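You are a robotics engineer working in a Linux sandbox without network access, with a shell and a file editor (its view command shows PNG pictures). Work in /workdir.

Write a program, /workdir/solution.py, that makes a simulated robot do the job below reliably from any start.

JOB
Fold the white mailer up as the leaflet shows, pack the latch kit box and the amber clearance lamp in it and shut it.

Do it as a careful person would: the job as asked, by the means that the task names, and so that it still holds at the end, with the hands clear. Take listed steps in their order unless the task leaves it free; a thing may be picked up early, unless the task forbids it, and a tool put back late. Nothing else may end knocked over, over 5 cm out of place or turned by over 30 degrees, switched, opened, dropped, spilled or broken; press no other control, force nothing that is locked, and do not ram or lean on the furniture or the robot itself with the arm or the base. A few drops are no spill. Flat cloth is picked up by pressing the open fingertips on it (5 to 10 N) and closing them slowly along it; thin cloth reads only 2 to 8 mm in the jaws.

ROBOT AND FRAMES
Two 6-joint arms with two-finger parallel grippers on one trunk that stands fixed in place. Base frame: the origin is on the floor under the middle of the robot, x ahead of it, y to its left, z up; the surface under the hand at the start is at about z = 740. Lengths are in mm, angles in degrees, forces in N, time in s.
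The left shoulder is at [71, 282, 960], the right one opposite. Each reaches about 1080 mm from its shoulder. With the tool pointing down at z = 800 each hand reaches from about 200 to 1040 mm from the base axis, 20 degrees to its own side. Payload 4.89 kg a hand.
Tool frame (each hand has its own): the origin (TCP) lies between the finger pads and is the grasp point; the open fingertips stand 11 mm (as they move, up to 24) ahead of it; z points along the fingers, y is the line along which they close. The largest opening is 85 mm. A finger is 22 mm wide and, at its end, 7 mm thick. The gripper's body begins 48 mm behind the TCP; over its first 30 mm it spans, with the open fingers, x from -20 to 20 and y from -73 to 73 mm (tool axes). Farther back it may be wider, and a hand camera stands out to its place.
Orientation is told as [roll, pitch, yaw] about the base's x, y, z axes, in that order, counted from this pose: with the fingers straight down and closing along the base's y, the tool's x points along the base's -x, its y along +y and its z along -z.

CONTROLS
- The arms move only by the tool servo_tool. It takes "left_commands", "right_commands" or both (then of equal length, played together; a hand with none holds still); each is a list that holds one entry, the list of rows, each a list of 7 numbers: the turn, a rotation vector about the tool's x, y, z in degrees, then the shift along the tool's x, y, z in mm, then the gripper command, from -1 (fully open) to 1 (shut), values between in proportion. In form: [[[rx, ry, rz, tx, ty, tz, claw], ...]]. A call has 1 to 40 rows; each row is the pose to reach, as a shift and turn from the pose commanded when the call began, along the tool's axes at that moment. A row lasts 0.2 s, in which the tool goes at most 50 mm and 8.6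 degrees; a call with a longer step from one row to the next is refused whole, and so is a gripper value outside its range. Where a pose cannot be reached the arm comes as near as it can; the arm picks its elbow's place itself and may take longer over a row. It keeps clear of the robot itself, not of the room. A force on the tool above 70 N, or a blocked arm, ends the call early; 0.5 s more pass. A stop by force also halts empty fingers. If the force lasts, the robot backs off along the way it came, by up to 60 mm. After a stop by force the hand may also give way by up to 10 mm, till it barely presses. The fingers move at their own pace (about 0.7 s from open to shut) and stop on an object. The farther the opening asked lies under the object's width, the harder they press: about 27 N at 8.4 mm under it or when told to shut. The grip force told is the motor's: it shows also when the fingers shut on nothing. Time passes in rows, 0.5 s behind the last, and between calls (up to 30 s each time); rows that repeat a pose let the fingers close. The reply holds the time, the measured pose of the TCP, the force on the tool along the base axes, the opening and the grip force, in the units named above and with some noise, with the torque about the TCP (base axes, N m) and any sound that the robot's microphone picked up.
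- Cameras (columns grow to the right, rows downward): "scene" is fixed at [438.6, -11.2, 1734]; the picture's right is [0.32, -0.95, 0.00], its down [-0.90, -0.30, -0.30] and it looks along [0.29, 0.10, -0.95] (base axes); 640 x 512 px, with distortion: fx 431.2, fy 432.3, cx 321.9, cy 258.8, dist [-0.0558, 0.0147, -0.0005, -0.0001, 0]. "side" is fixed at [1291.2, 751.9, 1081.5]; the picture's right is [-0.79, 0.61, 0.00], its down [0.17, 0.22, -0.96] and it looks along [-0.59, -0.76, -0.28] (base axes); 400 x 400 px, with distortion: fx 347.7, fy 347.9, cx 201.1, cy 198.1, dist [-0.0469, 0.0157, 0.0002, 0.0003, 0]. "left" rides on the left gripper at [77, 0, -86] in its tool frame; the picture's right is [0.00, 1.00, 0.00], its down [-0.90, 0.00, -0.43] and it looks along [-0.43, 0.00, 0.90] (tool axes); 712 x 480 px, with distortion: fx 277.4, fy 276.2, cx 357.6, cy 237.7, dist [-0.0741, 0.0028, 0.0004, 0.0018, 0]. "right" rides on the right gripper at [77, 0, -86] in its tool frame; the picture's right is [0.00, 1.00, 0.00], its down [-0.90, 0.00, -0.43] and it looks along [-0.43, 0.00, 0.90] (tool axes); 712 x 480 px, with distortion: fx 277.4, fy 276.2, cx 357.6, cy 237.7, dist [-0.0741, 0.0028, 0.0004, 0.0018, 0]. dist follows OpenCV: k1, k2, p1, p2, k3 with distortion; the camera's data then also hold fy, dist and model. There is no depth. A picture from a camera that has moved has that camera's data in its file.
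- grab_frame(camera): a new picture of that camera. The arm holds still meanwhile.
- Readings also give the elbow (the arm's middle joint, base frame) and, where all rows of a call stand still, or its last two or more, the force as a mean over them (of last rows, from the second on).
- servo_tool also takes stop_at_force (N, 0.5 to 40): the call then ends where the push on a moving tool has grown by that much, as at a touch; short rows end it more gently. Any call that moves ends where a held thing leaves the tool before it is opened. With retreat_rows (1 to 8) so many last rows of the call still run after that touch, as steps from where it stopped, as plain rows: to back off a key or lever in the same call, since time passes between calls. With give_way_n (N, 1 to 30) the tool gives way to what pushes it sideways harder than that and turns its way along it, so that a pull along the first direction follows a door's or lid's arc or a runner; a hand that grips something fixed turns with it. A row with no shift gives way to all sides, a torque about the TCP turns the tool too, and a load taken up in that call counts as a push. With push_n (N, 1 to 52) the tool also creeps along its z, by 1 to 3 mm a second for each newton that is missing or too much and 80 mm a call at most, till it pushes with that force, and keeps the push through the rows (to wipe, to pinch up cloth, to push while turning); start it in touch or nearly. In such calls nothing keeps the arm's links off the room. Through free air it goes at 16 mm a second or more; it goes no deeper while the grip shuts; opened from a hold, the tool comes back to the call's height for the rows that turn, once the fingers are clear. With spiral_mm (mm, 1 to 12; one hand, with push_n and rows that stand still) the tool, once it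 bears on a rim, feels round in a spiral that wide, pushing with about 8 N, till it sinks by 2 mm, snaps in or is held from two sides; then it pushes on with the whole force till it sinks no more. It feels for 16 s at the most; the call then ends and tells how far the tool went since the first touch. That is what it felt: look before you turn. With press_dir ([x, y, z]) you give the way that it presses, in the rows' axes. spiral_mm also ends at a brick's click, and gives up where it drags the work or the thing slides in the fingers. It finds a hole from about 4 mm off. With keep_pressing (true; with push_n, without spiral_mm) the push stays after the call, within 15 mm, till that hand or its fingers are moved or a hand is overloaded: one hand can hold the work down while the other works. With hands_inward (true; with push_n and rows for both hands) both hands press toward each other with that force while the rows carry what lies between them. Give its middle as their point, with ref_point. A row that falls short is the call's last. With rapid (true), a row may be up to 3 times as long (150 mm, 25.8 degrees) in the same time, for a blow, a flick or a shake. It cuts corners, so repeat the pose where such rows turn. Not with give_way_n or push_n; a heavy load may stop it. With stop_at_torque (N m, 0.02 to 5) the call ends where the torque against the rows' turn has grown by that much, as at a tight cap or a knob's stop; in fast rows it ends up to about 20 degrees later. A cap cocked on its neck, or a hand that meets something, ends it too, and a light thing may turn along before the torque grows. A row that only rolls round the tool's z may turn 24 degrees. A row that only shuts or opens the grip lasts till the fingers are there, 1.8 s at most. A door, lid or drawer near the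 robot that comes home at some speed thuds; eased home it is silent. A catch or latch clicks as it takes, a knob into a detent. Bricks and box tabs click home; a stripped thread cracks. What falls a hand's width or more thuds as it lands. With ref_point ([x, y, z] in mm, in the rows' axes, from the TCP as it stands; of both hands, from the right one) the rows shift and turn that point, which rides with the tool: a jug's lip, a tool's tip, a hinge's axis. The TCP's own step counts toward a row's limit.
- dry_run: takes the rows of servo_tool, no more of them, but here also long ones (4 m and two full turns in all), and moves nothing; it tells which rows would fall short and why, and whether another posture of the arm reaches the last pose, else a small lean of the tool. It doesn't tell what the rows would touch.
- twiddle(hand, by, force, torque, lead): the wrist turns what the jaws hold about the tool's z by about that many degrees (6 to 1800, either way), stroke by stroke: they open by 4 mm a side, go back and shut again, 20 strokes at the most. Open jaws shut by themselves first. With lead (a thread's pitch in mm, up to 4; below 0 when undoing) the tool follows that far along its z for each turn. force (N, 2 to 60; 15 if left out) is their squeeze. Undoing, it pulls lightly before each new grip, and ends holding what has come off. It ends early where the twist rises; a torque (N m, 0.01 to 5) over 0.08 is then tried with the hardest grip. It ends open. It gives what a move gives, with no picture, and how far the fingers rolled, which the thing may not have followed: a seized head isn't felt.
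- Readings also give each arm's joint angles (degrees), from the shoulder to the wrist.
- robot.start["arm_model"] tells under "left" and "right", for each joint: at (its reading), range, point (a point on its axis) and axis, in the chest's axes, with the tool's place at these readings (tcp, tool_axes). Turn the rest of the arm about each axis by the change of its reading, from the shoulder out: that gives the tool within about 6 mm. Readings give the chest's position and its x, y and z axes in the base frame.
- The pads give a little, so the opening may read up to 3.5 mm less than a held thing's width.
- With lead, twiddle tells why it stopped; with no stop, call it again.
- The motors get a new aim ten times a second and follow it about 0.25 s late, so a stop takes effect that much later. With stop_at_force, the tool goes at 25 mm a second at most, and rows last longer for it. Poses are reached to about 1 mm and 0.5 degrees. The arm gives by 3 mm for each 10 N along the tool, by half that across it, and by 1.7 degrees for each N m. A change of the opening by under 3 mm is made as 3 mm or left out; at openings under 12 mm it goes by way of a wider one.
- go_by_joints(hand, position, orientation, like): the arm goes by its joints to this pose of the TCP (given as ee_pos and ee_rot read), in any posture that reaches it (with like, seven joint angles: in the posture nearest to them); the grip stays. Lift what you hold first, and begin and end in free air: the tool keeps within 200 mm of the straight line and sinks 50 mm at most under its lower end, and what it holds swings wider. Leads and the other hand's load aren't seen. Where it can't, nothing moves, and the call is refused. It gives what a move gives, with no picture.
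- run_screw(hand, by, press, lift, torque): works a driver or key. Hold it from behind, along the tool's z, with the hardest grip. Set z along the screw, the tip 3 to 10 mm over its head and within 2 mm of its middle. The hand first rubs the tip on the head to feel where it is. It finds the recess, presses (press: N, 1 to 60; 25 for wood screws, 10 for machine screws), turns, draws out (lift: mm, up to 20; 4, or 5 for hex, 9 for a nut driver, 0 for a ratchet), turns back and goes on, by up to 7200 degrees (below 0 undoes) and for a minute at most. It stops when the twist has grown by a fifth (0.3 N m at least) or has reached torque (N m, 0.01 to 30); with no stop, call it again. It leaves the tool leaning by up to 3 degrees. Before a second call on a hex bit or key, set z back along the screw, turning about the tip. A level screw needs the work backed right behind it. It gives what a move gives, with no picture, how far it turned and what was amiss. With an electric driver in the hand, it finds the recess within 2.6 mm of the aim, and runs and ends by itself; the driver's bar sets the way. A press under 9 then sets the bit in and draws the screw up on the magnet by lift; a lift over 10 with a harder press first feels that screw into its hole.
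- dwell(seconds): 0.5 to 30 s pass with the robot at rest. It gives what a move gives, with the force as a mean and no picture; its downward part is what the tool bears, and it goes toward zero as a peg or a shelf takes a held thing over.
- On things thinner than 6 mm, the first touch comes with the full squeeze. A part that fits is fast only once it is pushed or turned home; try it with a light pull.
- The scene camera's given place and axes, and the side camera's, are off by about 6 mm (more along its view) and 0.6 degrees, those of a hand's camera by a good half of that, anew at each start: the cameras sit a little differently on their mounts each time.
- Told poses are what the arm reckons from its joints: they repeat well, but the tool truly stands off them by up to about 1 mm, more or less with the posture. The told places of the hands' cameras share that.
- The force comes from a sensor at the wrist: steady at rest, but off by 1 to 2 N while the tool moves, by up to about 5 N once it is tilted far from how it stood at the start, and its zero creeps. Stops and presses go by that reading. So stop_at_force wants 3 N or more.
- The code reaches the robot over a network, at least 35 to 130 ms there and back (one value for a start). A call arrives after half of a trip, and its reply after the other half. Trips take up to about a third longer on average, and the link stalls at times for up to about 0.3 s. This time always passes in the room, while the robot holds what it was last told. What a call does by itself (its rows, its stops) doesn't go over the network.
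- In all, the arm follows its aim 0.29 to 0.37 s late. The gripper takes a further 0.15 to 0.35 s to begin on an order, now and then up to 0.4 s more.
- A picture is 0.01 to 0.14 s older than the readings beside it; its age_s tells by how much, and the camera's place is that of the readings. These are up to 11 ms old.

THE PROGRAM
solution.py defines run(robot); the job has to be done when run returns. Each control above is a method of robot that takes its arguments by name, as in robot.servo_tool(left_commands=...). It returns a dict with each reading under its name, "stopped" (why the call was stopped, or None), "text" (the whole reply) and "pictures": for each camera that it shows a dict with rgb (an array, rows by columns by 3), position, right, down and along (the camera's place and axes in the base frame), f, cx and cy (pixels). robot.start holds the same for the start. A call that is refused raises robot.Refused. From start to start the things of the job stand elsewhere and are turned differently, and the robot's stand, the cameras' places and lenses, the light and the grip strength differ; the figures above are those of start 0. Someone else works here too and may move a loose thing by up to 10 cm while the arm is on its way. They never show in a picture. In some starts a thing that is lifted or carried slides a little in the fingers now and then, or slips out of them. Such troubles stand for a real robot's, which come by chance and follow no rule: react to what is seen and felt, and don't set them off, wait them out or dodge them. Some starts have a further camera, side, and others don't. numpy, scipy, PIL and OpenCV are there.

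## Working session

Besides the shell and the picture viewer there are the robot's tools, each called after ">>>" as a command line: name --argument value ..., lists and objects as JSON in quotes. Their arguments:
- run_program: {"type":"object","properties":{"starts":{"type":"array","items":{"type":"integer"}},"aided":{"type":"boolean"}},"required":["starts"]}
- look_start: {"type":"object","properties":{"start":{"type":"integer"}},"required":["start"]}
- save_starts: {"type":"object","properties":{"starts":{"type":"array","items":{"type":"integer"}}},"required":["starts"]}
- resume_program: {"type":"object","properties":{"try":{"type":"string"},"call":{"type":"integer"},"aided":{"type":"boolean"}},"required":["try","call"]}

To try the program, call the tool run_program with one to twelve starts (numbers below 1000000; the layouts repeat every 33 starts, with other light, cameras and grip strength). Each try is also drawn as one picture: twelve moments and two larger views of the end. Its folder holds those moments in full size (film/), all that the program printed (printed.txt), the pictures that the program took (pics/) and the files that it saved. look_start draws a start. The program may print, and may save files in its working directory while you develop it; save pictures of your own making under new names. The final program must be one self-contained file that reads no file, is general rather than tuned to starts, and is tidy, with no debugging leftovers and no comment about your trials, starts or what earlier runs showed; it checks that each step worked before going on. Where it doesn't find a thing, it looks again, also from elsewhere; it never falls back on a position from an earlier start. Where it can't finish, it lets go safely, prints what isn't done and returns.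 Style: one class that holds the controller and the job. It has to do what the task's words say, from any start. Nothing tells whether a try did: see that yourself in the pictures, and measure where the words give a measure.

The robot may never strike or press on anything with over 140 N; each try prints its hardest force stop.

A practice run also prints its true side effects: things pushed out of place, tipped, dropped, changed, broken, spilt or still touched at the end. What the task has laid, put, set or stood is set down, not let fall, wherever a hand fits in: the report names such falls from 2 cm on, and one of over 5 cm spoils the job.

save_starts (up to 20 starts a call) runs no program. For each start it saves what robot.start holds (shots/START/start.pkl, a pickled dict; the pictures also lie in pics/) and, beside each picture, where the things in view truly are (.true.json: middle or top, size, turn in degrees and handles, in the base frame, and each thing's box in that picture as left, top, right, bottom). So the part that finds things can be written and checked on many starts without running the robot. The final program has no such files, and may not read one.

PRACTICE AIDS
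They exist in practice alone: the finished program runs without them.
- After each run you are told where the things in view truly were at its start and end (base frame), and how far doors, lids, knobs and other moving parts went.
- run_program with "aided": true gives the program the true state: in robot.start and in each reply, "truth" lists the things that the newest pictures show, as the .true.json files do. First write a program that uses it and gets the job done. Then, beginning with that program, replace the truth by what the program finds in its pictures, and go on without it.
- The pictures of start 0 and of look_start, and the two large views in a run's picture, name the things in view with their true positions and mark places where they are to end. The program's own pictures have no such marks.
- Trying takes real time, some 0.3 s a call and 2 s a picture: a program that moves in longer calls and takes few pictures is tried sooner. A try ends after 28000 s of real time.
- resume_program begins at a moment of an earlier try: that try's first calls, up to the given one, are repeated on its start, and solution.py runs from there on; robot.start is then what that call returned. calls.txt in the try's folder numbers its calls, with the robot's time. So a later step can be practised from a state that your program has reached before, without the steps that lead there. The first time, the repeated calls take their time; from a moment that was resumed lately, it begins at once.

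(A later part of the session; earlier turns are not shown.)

>>> run_program --starts '[3,4,5,7,8,16,20,22,23,30]' --aided true

```text
start 3: the program ran to its end; ended at 985 s after 547 calls; force stops 0; side effects: none; picture: runs/048_start3/film.png
truly, at the start (base frame, mm): white mailer middle [728.0, 81.0, 741.0], turned -146.0 degrees; latch kit box middle [957.0, 312.0, 749.0], turned -142.0 degrees; white mailer inside top [731.0, 77.0, 743.0], turned -146.0 degrees; amber clearance lamp middle [496.0, -129.0, 749.0], turned -150.0 degrees; white mailer right inner wall middle [568.0, -28.0, 741.0], turned to 0.0 degrees (shut 90.0, open 0.0); white mailer right wall top middle [596.0, -9.0, 741.0], turned to 0.0 degrees (shut 90.0, open 0.0); white mailer right back ear middle [681.0, -53.0, 741.0], turned to 0.0 degrees (shut 90.0, open 0.0); white mailer right outer wall middle [625.0, 10.0, 741.0], turned to -0.0 degrees (shut 90.0, open 0.0); white mailer right lid wing middle [736.0, -119.0, 741.0], turned to 0.0 degrees (shut 90.0, open 0.0); brown bullet plug middle [656.0, -372.0, 746.0], turned 45.0 degrees; brown bullet plug middle [634.0, -395.0, 746.0], turned 45.0 degrees; white mailer left front ear middle [775.0, 214.0, 741.0], turned to -0.0 degrees (shut 90.0, open 0.0); green bullet plug middle [617.0, -411.0, 746.0], turned 45.0 degrees; white mailer front wall middle [680.0, 151.0, 741.0], turned to 0.0 degrees (shut 90.0, open 0.0); white mailer right front ear middle [587.0, 86.0, 741.0], turned to -0.0 degrees (shut 90.0, open 0.0); green bullet plug middle [595.0, -434.0, 746.0], turned 45.0 degrees
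truly, at the end (base frame, mm): white mailer middle [681.0, 26.0, 741.0], turned -104.0 degrees; latch kit box middle [695.0, 63.0, 752.0], turned 172.0 degrees; white mailer inside top [685.0, 25.0, 743.0], turned -104.0 degrees; amber clearance lamp middle [679.0, 2.0, 752.0], turned 166.0 degrees; green bullet plug middle [595.0, -434.0, 746.0], turned 45.0 degrees; green bullet plug middle [617.0, -411.0, 746.0], turned 45.0 degrees; brown bullet plug middle [634.0, -395.0, 746.0], turned 45.0 degrees; brown bullet plug middle [656.0, -372.0, 746.0], turned 45.0 degrees; green test lead middle [696.0, -512.0, 742.0]; brown test lead middle [734.0, -473.0, 742.0]
truly, parts that move: white mailer right inner wall turns from 90 (shut) to 0 (open) degrees: 0 at the start, 0 to 109.9 on the way, 86.7 at the end; white mailer right wall top turns from 90 (shut) to 0 (open) degrees: 0 at the start, 0 to 98.2 on the way, 92.6 at the end; white mailer right back ear turns from 90 (shut) to 0 (open) degrees: 0 at the start, -46.7 to 149.2 on the way, 89.5 at the end; white mailer right outer wall turns from 90 (shut) to 0 (open) degrees: -0 at the start, -0.2 to 90.6 on the way, 89.6 at the end; white mailer right lid wing turns from 90 (shut) to 0 (open) degrees: 0 at the start, -0.2 to 157.9 on the way, 93.3 at the end; white mailer left front ear turns from 90 (shut) to 0 (open) degrees: -0 at the start, -31.7 to 146.9 on the way, 89.5 at the end; white mailer front wall turns from 90 (shut) to 0 (open) degrees: 0 at the start, 0 to 149.5 on the way, 89.4 at the end; white mailer right front ear turns from 90 (shut) to 0 (open) degrees: -0 at the start, -31.7 to 145 on the way, 89.5 at the end
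The mailer is folded, packed and shut.

start 4: the program ran to its end; ended at 988 s after 565 calls; force stops 0; side effects: none; picture: runs/048_start4/film.png
truly, at the start (base frame, mm): white mailer middle [736.0, 211.0, 741.0], turned -135.0 degrees; latch kit box middle [953.0, 398.0, 749.0], turned -111.0 degrees; white mailer inside top [739.0, 208.0, 743.0], turned -135.0 degrees; amber clearance lamp middle [521.0, -38.0, 749.0], turned -151.0 degrees; white mailer right inner wall middle [599.0, 73.0, 741.0], turned to 0.0 degrees (shut 90.0, open 0.0); white mailer right wall top middle [623.0, 97.0, 741.0], turned to 0.0 degrees (shut 90.0, open 0.0); white mailer right outer wall middle [648.0, 122.0, 741.0], turned to -0.0 degrees (shut 90.0, open 0.0); white mailer right back ear middle [715.0, 71.0, 741.0], turned to 0.0 degrees (shut 90.0, open 0.0); white mailer left front ear middle [757.0, 351.0, 741.0], turned to -0.0 degrees (shut 90.0, open 0.0); white mailer front wall middle [676.0, 271.0, 741.0], turned to 0.0 degrees (shut 90.0, open 0.0); white mailer right front ear middle [596.0, 190.0, 741.0], turned to -0.0 degrees (shut 90.0, open 0.0); white mailer right lid wing middle [782.0, 16.0, 741.0], turned to 0.0 degrees (shut 90.0, open 0.0); brown bullet plug middle [656.0, -301.0, 746.0], turned 45.0 degrees; white mailer back wall middle [797.0, 150.0, 741.0], turned to -0.0 degrees (shut 90.0, open 0.0); white mailer left outer wall middle [824.0, 299.0, 741.0], turned to -0.0 degrees (shut 90.0, open 0.0); brown bullet plug middle [634.0, -324.0, 746.0], turned 45.0 degrees
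truly, at the end (base frame, mm): white mailer middle [611.0, 27.0, 741.0], turned -104.0 degrees; latch kit box middle [625.0, 65.0, 752.0], turned 165.0 degrees; white mailer inside top [615.0, 26.0, 743.0], turned -104.0 degrees; amber clearance lamp middle [608.0, 2.0, 752.0], turned 166.0 degrees; green bullet plug middle [595.0, -363.0, 746.0], turned 45.0 degrees; green bullet plug middle [617.0, -340.0, 746.0], turned 45.0 degrees; brown bullet plug middle [634.0, -324.0, 746.0], turned 45.0 degrees; brown bullet plug middle [656.0, -301.0, 746.0], turned 45.0 degrees; green test lead middle [696.0, -441.0, 742.0]; white mailer right wall top middle [589.0, -61.0, 804.0], turned to 92.8 degrees (shut 90.0, open 0.0); brown test lead middle [734.0, -402.0, 742.0]; white mailer right front ear middle [559.0, -53.0, 772.0], turned to 89.5 degrees (shut 90.0, open 0.0); white mailer right outer wall middle [588.0, -64.0, 773.0], turned to 89.6 degrees (shut 90.0, open 0.0)
truly, parts that move: white mailer right inner wall turns from 90 (shut) to 0 (open) degrees: 0 at the start, 0 to 111.3 on the way, 86.5 at the end; white mailer right wall top turns from 90 (shut) to 0 (open) degrees: 0 at the start, 0 to 98.1 on the way, 92.8 at the end; white mailer right outer wall turns from 90 (shut) to 0 (open) degrees: -0 at the start, -0.5 to 90.4 on the way, 89.6 at the end; white mailer right back ear turns from 90 (shut) to 0 (open) degrees: 0 at the start, -56.4 to 149.1 on the way, 89.5 at the end; white mailer left front ear turns from 90 (shut) to 0 (open) degrees: -0 at the start, -32 to 147.5 on the way, 89.5 at the end; white mailer front wall turns from 90 (shut) to 0 (open) degrees: 0 at the start, 0 to 149.6 on the way, 89.3 at the end; white mailer right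 front ear turns from 90 (shut) to 0 (open) degrees: -0 at the start, -32 to 143.5 on the way, 89.5 at the end; white mailer right lid wing turns from 90 (shut) to 0 (open) degrees: 0 at the start, 0 to 157.6 on the way, 93 at the end
The mailer is folded, packed and shut.

start 5: the program ran to its end; ended at 1282 s after 669 calls; force stops 0; side effects: none; picture: runs/048_start5/film.png
truly, at the start (base frame, mm): white mailer middle [750.0, 62.0, 741.0], turned -152.0 degrees; latch kit box middle [987.0, 317.0, 749.0], turned -139.0 degrees; white mailer inside top [752.0, 58.0, 743.0], turned -152.0 degrees; amber clearance lamp middle [558.0, -171.0, 749.0], turned -153.0 degrees; white mailer right lid wing middle [736.0, -137.0, 741.0], turned to 0.0 degrees (shut 90.0, open 0.0); white mailer right back ear middle [689.0, -66.0, 741.0], turned to 0.0 degrees (shut 90.0, open 0.0); white mailer right inner wall middle [578.0, -29.0, 741.0], turned to 0.0 degrees (shut 90.0, open 0.0); white mailer right wall top middle [608.0, -13.0, 741.0], turned to 0.0 degrees (shut 90.0, open 0.0); white mailer right outer wall middle [639.0, 3.0, 741.0], turned to -0.0 degrees (shut 90.0, open 0.0); white mailer lid middle [829.0, -88.0, 741.0], turned to -0.0 degrees (shut 90.0, open 0.0); white mailer back wall middle [790.0, -14.0, 741.0], turned to -0.0 degrees (shut 90.0, open 0.0); white mailer tuck flap middle [867.0, -159.0, 741.0], turned to -0.0 degrees (shut 90.0, open 0.0); brown bullet plug middle [656.0, -372.0, 746.0], turned 45.0 degrees; white mailer right front ear middle [610.0, 83.0, 741.0], turned to -0.0 degrees (shut 90.0, open 0.0); white mailer front wall middle [710.0, 137.0, 741.0], turned to 0.0 degrees (shut 90.0,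 open 0.0); white mailer left front ear middle [811.0, 190.0, 741.0], turned to -0.0 degrees (shut 90.0, open 0.0)
truly, at the end (base frame, mm): white mailer middle [659.0, -16.0, 741.0], turned -111.0 degrees; latch kit box middle [676.0, 21.0, 752.0], turned 159.0 degrees; white mailer inside top [663.0, -17.0, 743.0], turned -111.0 degrees; amber clearance lamp middle [653.0, -38.0, 752.0], turned 159.0 degrees; green bullet plug middle [595.0, -433.0, 746.0], turned 45.0 degrees; green bullet plug middle [617.0, -411.0, 746.0], turned 45.0 degrees; brown bullet plug middle [634.0, -395.0, 746.0], turned 45.0 degrees; brown bullet plug middle [656.0, -372.0, 746.0], turned 45.0 degrees; white mailer right wall top middle [627.0, -100.0, 804.0], turned to 92.8 degrees (shut 90.0, open 0.0); white mailer right lid wing middle [627.0, -90.0, 815.0], turned to 93.4 degrees (shut 90.0, open 0.0); green test lead middle [696.0, -512.0, 742.0]; white mailer right front ear middle [599.0, -89.0, 771.0], turned to 89.5 degrees (shut 90.0, open 0.0); white mailer right outer wall middle [625.0, -103.0, 773.0], turned to 89.6 degrees (shut 90.0, open 0.0); white mailer right inner wall middle [628.0, -97.0, 773.0], turned to 86.6 degrees (shut 90.0, open 0.0); brown test lead middle [735.0, -473.0, 742.0]; white mailer right back ear middle [654.0, -111.0, 771.0], turned to 89.5 degrees (shut 90.0, open 0.0)
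truly, parts that move: white mailer right lid wing turns from 90 (shut) to 0 (open) degrees: 0 at the start, 0 to 157.9 on the way, 93.4 at the end; white mailer right back ear turns from 90 (shut) to 0 (open) degrees: 0 at the start, -49.5 to 147.6 on the way, 89.5 at the end; white mailer right inner wall turns from 90 (shut) to 0 (open) degrees: 0 at the start, -0.1 to 105.8 on the way, 86.6 at the end; white mailer right wall top turns from 90 (shut) to 0 (open) degrees: 0 at the start, 0 to 98.3 on the way, 92.8 at the end; white mailer right outer wall turns from 90 (shut) to 0 (open) degrees: -0 at the start, -0.4 to 90.5 on the way, 89.6 at the end; white mailer lid turns from 90 (shut) to 0 (open) degrees: -0 at the start, -24.5 to 88.7 on the way, 55 at the end; white mailer back wall turns from 90 (shut) to 0 (open) degrees: -0 at the start, -0.2 to 153.9 on the way, 90.8 at the end; white mailer tuck flap turns from 90 (shut) to 0 (open) degrees: -0 at the start, -0.1 to 104.3 on the way, 40 at the end
  FAILED shut ()
  FAILED shut ()
  FAILED shut ()
  FAILED shut ()
Not done: shut the lid

start 7: the program ran to its end; ended at 981 s after 556 calls; force stops 0; side effects: none; picture: runs/048_start7/film.png
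truly, at the start (base frame, mm): white mailer middle [740.0, 164.0, 741.0], turned -124.0 degrees; latch kit box middle [979.0, 327.0, 749.0], turned -140.0 degrees; white mailer inside top [744.0, 162.0, 743.0], turned -124.0 degrees; amber clearance lamp middle [540.0, -88.0, 749.0], turned -98.0 degrees; white mailer right inner wall middle [633.0, 2.0, 741.0], turned to 0.0 degrees (shut 90.0, open 0.0); white mailer right wall top middle [652.0, 31.0, 741.0], turned to 0.0 degrees (shut 90.0, open 0.0); white mailer right outer wall middle [671.0, 60.0, 741.0], turned to -0.0 degrees (shut 90.0, open 0.0); white mailer right front ear middle [607.0, 116.0, 741.0], turned to -0.0 degrees (shut 90.0, open 0.0); white mailer right back ear middle [747.0, 23.0, 741.0], turned to 0.0 degrees (shut 90.0, open 0.0); white mailer left front ear middle [733.0, 305.0, 741.0], turned to -0.0 degrees (shut 90.0, open 0.0); white mailer right lid wing middle [823.0, -17.0, 741.0], turned to 0.0 degrees (shut 90.0, open 0.0); brown bullet plug middle [656.0, -372.0, 746.0], turned 45.0 degrees; white mailer front wall middle [669.0, 211.0, 741.0], turned to 0.0 degrees (shut 90.0, open 0.0); brown bullet plug middle [634.0, -395.0, 746.0], turned 45.0 degrees; green bullet plug middle [617.0, -411.0, 746.0], turned 45.0 degrees; white mailer left outer wall middle [810.0, 268.0, 741.0], turned to -0.0 degrees (shut 90.0, open 0.0)
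truly, at the end (base frame, mm): white mailer middle [655.0, 4.0, 741.0], turned -106.0 degrees; latch kit box middle [670.0, 43.0, 752.0], turned 167.0 degrees; white mailer inside top [659.0, 3.0, 743.0], turned -106.0 degrees; amber clearance lamp middle [651.0, -21.0, 752.0], turned 164.0 degrees; green bullet plug middle [595.0, -434.0, 746.0], turned 45.0 degrees; green bullet plug middle [617.0, -411.0, 746.0], turned 45.0 degrees; brown bullet plug middle [634.0, -395.0, 746.0], turned 45.0 degrees; brown bullet plug middle [656.0, -372.0, 746.0], turned 45.0 degrees; green test lead middle [696.0, -512.0, 742.0]; white mailer right wall top middle [630.0, -83.0, 804.0], turned to 93.2 degrees (shut 90.0, open 0.0); white mailer right front ear middle [601.0, -74.0, 772.0], turned to 89.5 degrees (shut 90.0, open 0.0); brown test lead middle [734.0, -473.0, 742.0]; white mailer right outer wall middle [629.0, -86.0, 773.0], turned to 89.6 degrees (shut 90.0, open 0.0)
truly, parts that move: white mailer right inner wall turns from 90 (shut) to 0 (open) degrees: 0 at the start, 0 to 110.5 on the way, 86.2 at the end; white mailer right wall top turns from 90 (shut) to 0 (open) degrees: 0 at the start, 0 to 99.1 on the way, 93.2 at the end; white mailer right outer wall turns from 90 (shut) to 0 (open) degrees: -0 at the start, -0.8 to 90.4 on the way, 89.6 at the end; white mailer right front ear turns from 90 (shut) to 0 (open) degrees: -0 at the start, -35.7 to 145.1 on the way, 89.5 at the end; white mailer right back ear turns from 90 (shut) to 0 (open) degrees: 0 at the start, -46.6 to 147.6 on the way, 89.5 at the end; white mailer left front ear turns from 90 (shut) to 0 (open) degrees: -0 at the start, -35.7 to 147.6 on the way, 89.5 at the end; white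 mailer right lid wing turns from 90 (shut) to 0 (open) degrees: 0 at the start, 0 to 159 on the way, 94.1 at the end; white mailer front wall turns from 90 (shut) to 0 (open) degrees: 0 at the start, 0 to 150.5 on the way, 89.4 at the end
The mailer is folded, packed and shut.

start 8: the program ran to its end; ended at 1066 s after 581 calls; force stops 0; side effects: none; picture: runs/048_start8/film.png
truly, at the start (base frame, mm): white mailer middle [747.0, 109.0, 741.0], turned -170.0 degrees; latch kit box middle [968.0, 330.0, 749.0], turned -109.0 degrees; white mailer inside top [747.0, 105.0, 743.0], turned -170.0 degrees; amber clearance lamp middle [487.0, -147.0, 749.0], turned -128.0 degrees; white mailer right lid wing middle [673.0, -77.0, 741.0], turned to 0.0 degrees (shut 90.0, open 0.0); brown bullet plug middle [656.0, -372.0, 746.0], turned 45.0 degrees; white mailer tuck flap middle [791.0, -137.0, 741.0], turned to -0.0 degrees (shut 90.0, open 0.0); brown bullet plug middle [634.0, -395.0, 746.0], turned 45.0 degrees; white mailer right back ear middle [650.0, 6.0, 741.0], turned to 0.0 degrees (shut 90.0, open 0.0); green bullet plug middle [617.0, -411.0, 746.0], turned 45.0 degrees; white mailer front wall middle [732.0, 193.0, 741.0], turned to 0.0 degrees (shut 90.0, open 0.0); white mailer lid middle [777.0, -58.0, 741.0], turned to -0.0 degrees (shut 90.0, open 0.0); white mailer right front ear middle [620.0, 171.0, 741.0], turned to -0.0 degrees (shut 90.0, open 0.0); green bullet plug middle [595.0, -434.0, 746.0], turned 45.0 degrees; white mailer left front ear middle [844.0, 212.0, 741.0], turned to -0.0 degrees (shut 90.0, open 0.0); white mailer back wall middle [762.0, 24.0, 741.0], turned to -0.0 degrees (shut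 90.0, open 0.0)
truly, at the end (base frame, mm): white mailer middle [671.0, 19.0, 741.0], turned -105.0 degrees; latch kit box middle [684.0, 55.0, 752.0], turned 161.0 degrees; white mailer inside top [675.0, 18.0, 743.0], turned -105.0 degrees; amber clearance lamp middle [670.0, -7.0, 752.0], turned 166.0 degrees; green bullet plug middle [595.0, -434.0, 746.0], turned 45.0 degrees; green bullet plug middle [617.0, -411.0, 746.0], turned 45.0 degrees; brown bullet plug middle [634.0, -395.0, 746.0], turned 45.0 degrees; brown bullet plug middle [656.0, -372.0, 746.0], turned 45.0 degrees; green test lead middle [696.0, -512.0, 742.0]; brown test lead middle [734.0, -473.0, 742.0]
truly, parts that move: white mailer right lid wing turns from 90 (shut) to 0 (open) degrees: 0 at the start, 0 to 157.3 on the way, 93.1 at the end; white mailer tuck flap turns from 90 (shut) to 0 (open) degrees: -0 at the start, -0 to 116.3 on the way, 88.1 at the end; white mailer right back ear turns from 90 (shut) to 0 (open) degrees: 0 at the start, -43.5 to 146.7 on the way, 89.5 at the end; white mailer front wall turns from 90 (shut) to 0 (open) degrees: 0 at the start, 0 to 149.8 on the way, 89.4 at the end; white mailer lid turns from 90 (shut) to 0 (open) degrees: -0 at the start, -22 to 91.5 on the way, 91.5 at the end; white mailer right front ear turns from 90 (shut) to 0 (open) degrees: -0 at the start, -32.8 to 145.2 on the way, 89.5 at the end; white mailer left front ear turns from 90 (shut) to 0 (open) degrees: -0 at the start, -32.8 to 149.6 on the way, 89.5 at the end; white mailer back wall turns from 90 (shut) to 0 (open) degrees: -0 at the start, -0.1 to 152.3 on the way, 91 at the end
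The mailer is folded, packed and shut.

start 16: the program ran to its end; ended at 1102 s after 589 calls; force stops 1, the hardest at 70 N; side effects: none; picture: runs/048_start16/film.png
truly, at the start (base frame, mm): white mailer middle [748.0, 136.0, 741.0], turned -156.0 degrees; latch kit box middle [1002.0, 395.0, 749.0], turned -148.0 degrees; white mailer inside top [749.0, 132.0, 743.0], turned -156.0 degrees; amber clearance lamp middle [539.0, -81.0, 749.0], turned -133.0 degrees; brown bullet plug middle [656.0, -301.0, 746.0], turned 45.0 degrees; brown bullet plug middle [634.0, -324.0, 746.0], turned 45.0 degrees; green bullet plug middle [617.0, -340.0, 746.0], turned 45.0 degrees; green bullet plug middle [595.0, -363.0, 746.0], turned 45.0 degrees; white mailer right lid wing middle [720.0, -62.0, 741.0], turned to 0.0 degrees (shut 90.0, open 0.0); white mailer right inner wall middle [570.0, 58.0, 741.0], turned to 0.0 degrees (shut 90.0, open 0.0); white mailer right back ear middle [677.0, 13.0, 741.0], turned to 0.0 degrees (shut 90.0, open 0.0); white mailer right wall top middle [601.0, 72.0, 741.0], turned to 0.0 degrees (shut 90.0, open 0.0); white mailer right front ear middle [610.0, 167.0, 741.0], turned to -0.0 degrees (shut 90.0, open 0.0); white mailer right outer wall middle [633.0, 86.0, 741.0], turned to -0.0 degrees (shut 90.0, open 0.0); white mailer front wall middle [714.0, 214.0, 741.0], turned to 0.0 degrees (shut 90.0, open 0.0); brown test lead middle [734.0, -402.0, 742.0]
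truly, at the end (base frame, mm): white mailer middle [624.0, 26.0, 741.0], turned -104.0 degrees; latch kit box middle [636.0, 64.0, 752.0], turned 165.0 degrees; white mailer inside top [628.0, 25.0, 743.0], turned -104.0 degrees; amber clearance lamp middle [621.0, 3.0, 752.0], turned 166.0 degrees; green bullet plug middle [595.0, -363.0, 746.0], turned 45.0 degrees; green bullet plug middle [617.0, -340.0, 746.0], turned 45.0 degrees; brown bullet plug middle [634.0, -324.0, 746.0], turned 45.0 degrees; brown bullet plug middle [656.0, -301.0, 746.0], turned 45.0 degrees; green test lead middle [696.0, -441.0, 742.0]; white mailer right wall top middle [603.0, -61.0, 804.0], turned to 92.6 degrees (shut 90.0, open 0.0); brown test lead middle [734.0, -402.0, 742.0]; white mailer right front ear middle [573.0, -54.0, 772.0], turned to 89.5 degrees (shut 90.0, open 0.0)
truly, parts that move: white mailer right lid wing turns from 90 (shut) to 0 (open) degrees: 0 at the start, 0 to 158.8 on the way, 93.8 at the end; white mailer right inner wall turns from 90 (shut) to 0 (open) degrees: 0 at the start, -0.1 to 109.7 on the way, 86.7 at the end; white mailer right back ear turns from 90 (shut) to 0 (open) degrees: 0 at the start, -51 to 148.9 on the way, 89.5 at the end; white mailer right wall top turns from 90 (shut) to 0 (open) degrees: 0 at the start, -0.1 to 99.4 on the way, 92.6 at the end; white mailer right front ear turns from 90 (shut) to 0 (open) degrees: -0 at the start, -36.5 to 146.5 on the way, 89.5 at the end; white mailer right outer wall turns from 90 (shut) to 0 (open) degrees: -0 at the start, -0.5 to 90.5 on the way, 89.6 at the end; white mailer front wall turns from 90 (shut) to 0 (open) degrees: 0 at the start, 0 to 150.7 on the way, 89.4 at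 the end; white mailer back wall turns from 90 (shut) to 0 (open) degrees: -0 at the start, -0 to 154.3 on the way, 91 at the end
Trouble: stopped in row 8 (left hand): the force on the tool passed its limit at 70 N (the readings are from a
  FAILED break_front_wall ()
The mailer is folded, packed and shut.

start 20: the program ran to its end; ended at 1044 s after 575 calls; force stops 0; side effects: none; picture: runs/048_start20/film.png
truly, at the start (base frame, mm): white mailer middle [734.0, 103.0, 741.0], turned 171.0 degrees; latch kit box middle [967.0, 336.0, 749.0], turned -128.0 degrees; white mailer inside top [733.0, 99.0, 743.0], turned 171.0 degrees; amber clearance lamp middle [505.0, -126.0, 749.0], turned -148.0 degrees; white mailer tuck flap middle [693.0, -144.0, 741.0], turned to -0.0 degrees (shut 90.0, open 0.0); brown bullet plug middle [656.0, -372.0, 746.0], turned 45.0 degrees; brown bullet plug middle [634.0, -395.0, 746.0], turned 45.0 degrees; white mailer lid middle [706.0, -65.0, 741.0], turned to -0.0 degrees (shut 90.0, open 0.0); white mailer right lid wing middle [602.0, -48.0, 741.0], turned to 0.0 degrees (shut 90.0, open 0.0); green bullet plug middle [617.0, -411.0, 746.0], turned 45.0 degrees; green bullet plug middle [595.0, -434.0, 746.0], turned 45.0 degrees; white mailer right front ear middle [635.0, 204.0, 741.0], turned to -0.0 degrees (shut 90.0, open 0.0); white mailer left lid wing middle [810.0, -82.0, 741.0], turned to 0.0 degrees (shut 90.0, open 0.0); white mailer front wall middle [747.0, 187.0, 741.0], turned to 0.0 degrees (shut 90.0, open 0.0); white mailer back wall middle [720.0, 18.0, 741.0], turned to -0.0 degrees (shut 90.0, open 0.0); white mailer right back ear middle [608.0, 38.0, 741.0],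 turned to 0.0 degrees (shut 90.0, open 0.0)
truly, at the end (base frame, mm): white mailer middle [663.0, 5.0, 741.0], turned -107.0 degrees; latch kit box middle [678.0, 40.0, 752.0], turned 163.0 degrees; white mailer inside top [667.0, 4.0, 743.0], turned -107.0 degrees; amber clearance lamp middle [662.0, -21.0, 752.0], turned 163.0 degrees; green bullet plug middle [595.0, -434.0, 746.0], turned 45.0 degrees; green bullet plug middle [617.0, -411.0, 746.0], turned 45.0 degrees; brown bullet plug middle [634.0, -395.0, 746.0], turned 45.0 degrees; brown bullet plug middle [656.0, -372.0, 746.0], turned 45.0 degrees; green test lead middle [696.0, -512.0, 742.0]; white mailer right wall top middle [637.0, -81.0, 804.0], turned to 92.9 degrees (shut 90.0, open 0.0); brown test lead middle [734.0, -473.0, 742.0]; white mailer right front ear middle [608.0, -72.0, 772.0], turned to 89.5 degrees (shut 90.0, open 0.0)
truly, parts that move: white mailer tuck flap turns from 90 (shut) to 0 (open) degrees: -0 at the start, -0 to 115.7 on the way, 88.1 at the end; white mailer lid turns from 90 (shut) to 0 (open) degrees: -0 at the start, -23 to 91.5 on the way, 91.5 at the end; white mailer right lid wing turns from 90 (shut) to 0 (open) degrees: 0 at the start, -0.1 to 158.9 on the way, 93.9 at the end; white mailer right front ear turns from 90 (shut) to 0 (open) degrees: -0 at the start, -35.6 to 143.9 on the way, 89.5 at the end; white mailer left lid wing turns from 90 (shut) to 0 (open) degrees: 0 at the start, -1.4 to 160 on the way, 95 at the end; white mailer front wall turns from 90 (shut) to 0 (open) degrees: 0 at the start, 0 to 150.5 on the way, 89.4 at the end; white mailer back wall turns from 90 (shut) to 0 (open) degrees: -0 at the start, -0.1 to 153.1 on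 the way, 91 at the end; white mailer right back ear turns from 90 (shut) to 0 (open) degrees: 0 at the start, -46.4 to 148.8 on the way, 89.5 at the end
  FAILED break_side (1,)
The mailer is folded, packed and shut.

start 22: the program ran to its end; ended at 435 s after 250 calls; force stops 0; side effects: none; picture: runs/048_start22/film.png
truly, at the start (base frame, mm): white mailer middle [793.0, 167.0, 741.0], turned -145.0 degrees; latch kit box middle [1063.0, 346.0, 749.0], turned -121.0 degrees; white mailer inside top [795.0, 163.0, 743.0], turned -145.0 degrees; amber clearance lamp middle [589.0, -37.0, 749.0], turned -138.0 degrees; white mailer right inner wall middle [633.0, 56.0, 741.0], turned to 0.0 degrees (shut 90.0, open 0.0); white mailer right front ear middle [651.0, 171.0, 741.0], turned to -0.0 degrees (shut 90.0, open 0.0); white mailer right wall top middle [661.0, 75.0, 741.0], turned to 0.0 degrees (shut 90.0, open 0.0); brown bullet plug middle [727.0, -301.0, 746.0], turned 45.0 degrees; brown bullet plug middle [704.0, -324.0, 746.0], turned 45.0 degrees; white mailer front wall middle [744.0, 237.0, 741.0], turned to 0.0 degrees (shut 90.0, open 0.0); green bullet plug middle [688.0, -340.0, 746.0], turned 45.0 degrees; green bullet plug middle [665.0, -363.0, 746.0], turned 45.0 degrees; white mailer right back ear middle [747.0, 33.0, 741.0], turned to 0.0 degrees (shut 90.0, open 0.0); white mailer right outer wall middle [690.0, 95.0, 741.0], turned to -0.0 degrees (shut 90.0, open 0.0); white mailer right lid wing middle [803.0, -33.0, 741.0], turned to 0.0 degrees (shut 90.0, open 0.0); white mailer left front ear middle [838.0, 301.0, 741.0], turned to -0.0 degrees (shut 90.0, open 0.0)
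truly, at the end (base frame, mm): white mailer middle [643.0, -7.0, 748.0], turned -106.0 degrees; latch kit box middle [1063.0, 346.0, 749.0], turned -121.0 degrees; white mailer inside top [647.0, -8.0, 749.0], turned -106.0 degrees; amber clearance lamp middle [413.0, -120.0, 749.0], turned -140.0 degrees; white mailer right inner wall middle [589.0, -194.0, 748.0], turned to -0.0 degrees (shut 90.0, open 0.0); green bullet plug middle [665.0, -363.0, 746.0], turned 45.0 degrees; green bullet plug middle [688.0, -340.0, 746.0], turned 45.0 degrees; white mailer right wall top middle [599.0, -161.0, 748.0], turned to -0.1 degrees (shut 90.0, open 0.0); white mailer right front ear middle [531.0, -93.0, 758.0], turned to 0.3 degrees (shut 90.0, open 0.0); brown bullet plug middle [704.0, -324.0, 746.0], turned 45.0 degrees; white mailer right outer wall middle [608.0, -127.0, 748.0], turned to 0.1 degrees (shut 90.0, open 0.0); brown bullet plug middle [727.0, -301.0, 746.0], turned 45.0 degrees
truly, parts that move: white mailer right inner wall turns from 90 (shut) to 0 (open) degrees: 0 at the start, 0 to 0 on the way, -0 at the end; white mailer right front ear turns from 90 (shut) to 0 (open) degrees: -0 at the start, -0 to 0.4 on the way, 0.3 at the end; white mailer right wall top turns from 90 (shut) to 0 (open) degrees: 0 at the start, -0.1 to 0 on the way, -0.1 at the end; white mailer front wall turns from 90 (shut) to 0 (open) degrees: 0 at the start, -0.5 to 1.1 on the way, 0.1 at the end; white mailer right back ear turns from 90 (shut) to 0 (open) degrees: 0 at the start, -0.1 to 0.3 on the way, 0.3 at the end; white mailer right outer wall turns from 90 (shut) to 0 (open) degrees: -0 at the start, -0 to 1.7 on the way, 0.1 at the end; white mailer right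 lid wing turns from 90 (shut) to 0 (open) degrees: 0 at the start, -0.1 to 0.3 on the way, 0.2 at the end; white mailer left front ear turns from 90 (shut) to 0 (open) degrees: -0 at the start, -0 to 0.2 on the way, 0.2 at the end
  FAILED raise_back_wall ()
  FAILED raise_back_wall ()
  FAILED raise_back_wall ()
  FAILED raise_back_wall ()
Not done: raise the back wall, bend the front wall, raise the front wall, fold the right back ear, fold the ri

start 23: the program ran to its end; ended at 1034 s after 554 calls; force stops 0; side effects: none; picture: runs/048_start23/film.png
truly, at the start (base frame, mm): white mailer middle [720.0, 123.0, 741.0], turned 179.0 degrees; latch kit box middle [1011.0, 291.0, 749.0], turned -169.0 degrees; white mailer inside top [720.0, 119.0, 743.0], turned 179.0 degrees; amber clearance lamp middle [512.0, -115.0, 749.0], turned -169.0 degrees; white mailer right front ear middle [607.0, 208.0, 741.0], turned to -0.0 degrees (shut 90.0, open 0.0); white mailer front wall middle [720.0, 209.0, 741.0], turned to 0.0 degrees (shut 90.0, open 0.0); white mailer right outer wall middle [595.0, 124.0, 741.0], turned to -0.0 degrees (shut 90.0, open 0.0); white mailer right wall top middle [560.0, 125.0, 741.0], turned to 0.0 degrees (shut 90.0, open 0.0); white mailer right inner wall middle [526.0, 125.0, 741.0], turned to 0.0 degrees (shut 90.0, open 0.0); white mailer right lid wing middle [613.0, -45.0, 741.0], turned to 0.0 degrees (shut 90.0, open 0.0); white mailer tuck flap middle [718.0, -126.0, 741.0], turned to -0.0 degrees (shut 90.0, open 0.0); white mailer right back ear middle [605.0, 40.0, 741.0], turned to 0.0 degrees (shut 90.0, open 0.0); white mailer lid middle [718.0, -46.0, 741.0], turned to -0.0 degrees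 (shut 90.0, open 0.0); brown bullet plug middle [656.0, -372.0, 746.0], turned 45.0 degrees; white mailer left front ear middle [834.0, 206.0, 741.0], turned to -0.0 degrees (shut 90.0, open 0.0); brown bullet plug middle [634.0, -395.0, 746.0], turned 45.0 degrees
truly, at the end (base frame, mm): white mailer middle [664.0, 20.0, 741.0], turned -105.0 degrees; latch kit box middle [678.0, 60.0, 752.0], turned 166.0 degrees; white mailer inside top [668.0, 19.0, 743.0], turned -105.0 degrees; amber clearance lamp middle [662.0, -4.0, 752.0], turned 165.0 degrees; green bullet plug middle [595.0, -434.0, 746.0], turned 45.0 degrees; green bullet plug middle [617.0, -411.0, 746.0], turned 45.0 degrees; brown bullet plug middle [634.0, -395.0, 746.0], turned 45.0 degrees; brown bullet plug middle [656.0, -372.0, 746.0], turned 45.0 degrees; green test lead middle [696.0, -512.0, 742.0]; brown test lead middle [734.0, -473.0, 742.0]
truly, parts that move: white mailer right front ear turns from 90 (shut) to 0 (open) degrees: -0 at the start, -37.1 to 144.7 on the way, 89.5 at the end; white mailer front wall turns from 90 (shut) to 0 (open) degrees: 0 at the start, 0 to 150.8 on the way, 89.4 at the end; white mailer right outer wall turns from 90 (shut) to 0 (open) degrees: -0 at the start, -0 to 90.5 on the way, 89.6 at the end; white mailer right wall top turns from 90 (shut) to 0 (open) degrees: 0 at the start, -0.1 to 98.3 on the way, 92.9 at the end; white mailer right inner wall turns from 90 (shut) to 0 (open) degrees: 0 at the start, -0.1 to 109 on the way, 86.5 at the end; white mailer right lid wing turns from 90 (shut) to 0 (open) degrees: 0 at the start, -0.2 to 160.4 on the way, 95.2 at the end; white mailer tuck flap turns from 90 (shut) to 0 (open) degrees: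 -0 at the start, -0.1 to 117.5 on the way, 88.1 at the end; white mailer right back ear turns from 90 (shut) to 0 (open) degrees: 0 at the start, -48.7 to 147.6 on the way, 89.5 at the end
The mailer is folded, packed and shut.

start 30: the program ran to its end; ended at 1056 s after 602 calls; force stops 0; side effects: none; picture: runs/048_start30/film.png
truly, at the start (base frame, mm): white mailer middle [808.0, 211.0, 741.0], turned -170.0 degrees; latch kit box middle [1088.0, 366.0, 749.0], turned -167.0 degrees; white mailer inside top [809.0, 207.0, 743.0], turned -170.0 degrees; amber clearance lamp middle [590.0, -59.0, 749.0], turned -127.0 degrees; white mailer right front ear middle [681.0, 273.0, 741.0], turned to -0.0 degrees (shut 90.0, open 0.0); white mailer right inner wall middle [617.0, 176.0, 741.0], turned to 0.0 degrees (shut 90.0, open 0.0); white mailer right wall top middle [651.0, 182.0, 741.0], turned to 0.0 degrees (shut 90.0, open 0.0); white mailer right outer wall middle [685.0, 188.0, 741.0], turned to -0.0 degrees (shut 90.0, open 0.0); brown bullet plug middle [704.0, -324.0, 746.0], turned 45.0 degrees; brown bullet plug middle [727.0, -301.0, 746.0], turned 45.0 degrees; green bullet plug middle [688.0, -340.0, 746.0], turned 45.0 degrees; green bullet plug middle [665.0, -363.0, 746.0], turned 45.0 degrees; white mailer right lid wing middle [735.0, 25.0, 741.0], turned to 0.0 degrees (shut 90.0, open 0.0); white mailer front wall middle [793.0, 294.0, 741.0], turned to 0.0 degrees (shut 90.0, open 0.0); white mailer right back ear middle [711.0, 108.0, 741.0], turned to 0.0 degrees (shut 90.0, open 0.0); white mailer tuck flap middle [852.0, -35.0, 741.0], turned to -0.0 degrees (shut 90.0, open 0.0)
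truly, at the end (base frame, mm): white mailer middle [661.0, 9.0, 741.0], turned -107.0 degrees; latch kit box middle [677.0, 48.0, 752.0], turned 164.0 degrees; white mailer inside top [665.0, 8.0, 743.0], turned -107.0 degrees; amber clearance lamp middle [657.0, -15.0, 752.0], turned 162.0 degrees; green bullet plug middle [665.0, -363.0, 746.0], turned 45.0 degrees; green bullet plug middle [688.0, -340.0, 746.0], turned 45.0 degrees; brown bullet plug middle [704.0, -324.0, 746.0], turned 45.0 degrees; brown bullet plug middle [727.0, -301.0, 746.0], turned 45.0 degrees; white mailer right wall top middle [634.0, -77.0, 804.0], turned to 93.8 degrees (shut 90.0, open 0.0)
truly, parts that move: white mailer right front ear turns from 90 (shut) to 0 (open) degrees: -0 at the start, -33.6 to 145.2 on the way, 89.5 at the end; white mailer right inner wall turns from 90 (shut) to 0 (open) degrees: 0 at the start, 0 to 109.3 on the way, 85.5 at the end; white mailer right wall top turns from 90 (shut) to 0 (open) degrees: 0 at the start, 0 to 99.1 on the way, 93.8 at the end; white mailer right outer wall turns from 90 (shut) to 0 (open) degrees: -0 at the start, -0.5 to 90.4 on the way, 89.6 at the end; white mailer right lid wing turns from 90 (shut) to 0 (open) degrees: 0 at the start, -0.1 to 159.6 on the way, 94.3 at the end; white mailer front wall turns from 90 (shut) to 0 (open) degrees: 0 at the start, 0 to 150 on the way, 89.4 at the end; white mailer right back ear turns from 90 (shut) to 0 (open) degrees: 0 at the start, -55.6 to 148.4 on the way, 89.5 at the end; white mailer tuck flap turns from 90 (shut) to 0 (open) degrees: -0 at the start, -0.1 to 118.1 on the way, 88.1 at the end
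  FAILED break_side (1,)
Trouble: the latch kit box has shifted in the fingers
  FAILED pack ('latch kit box',)
The mailer is folded, packed and shut.
```

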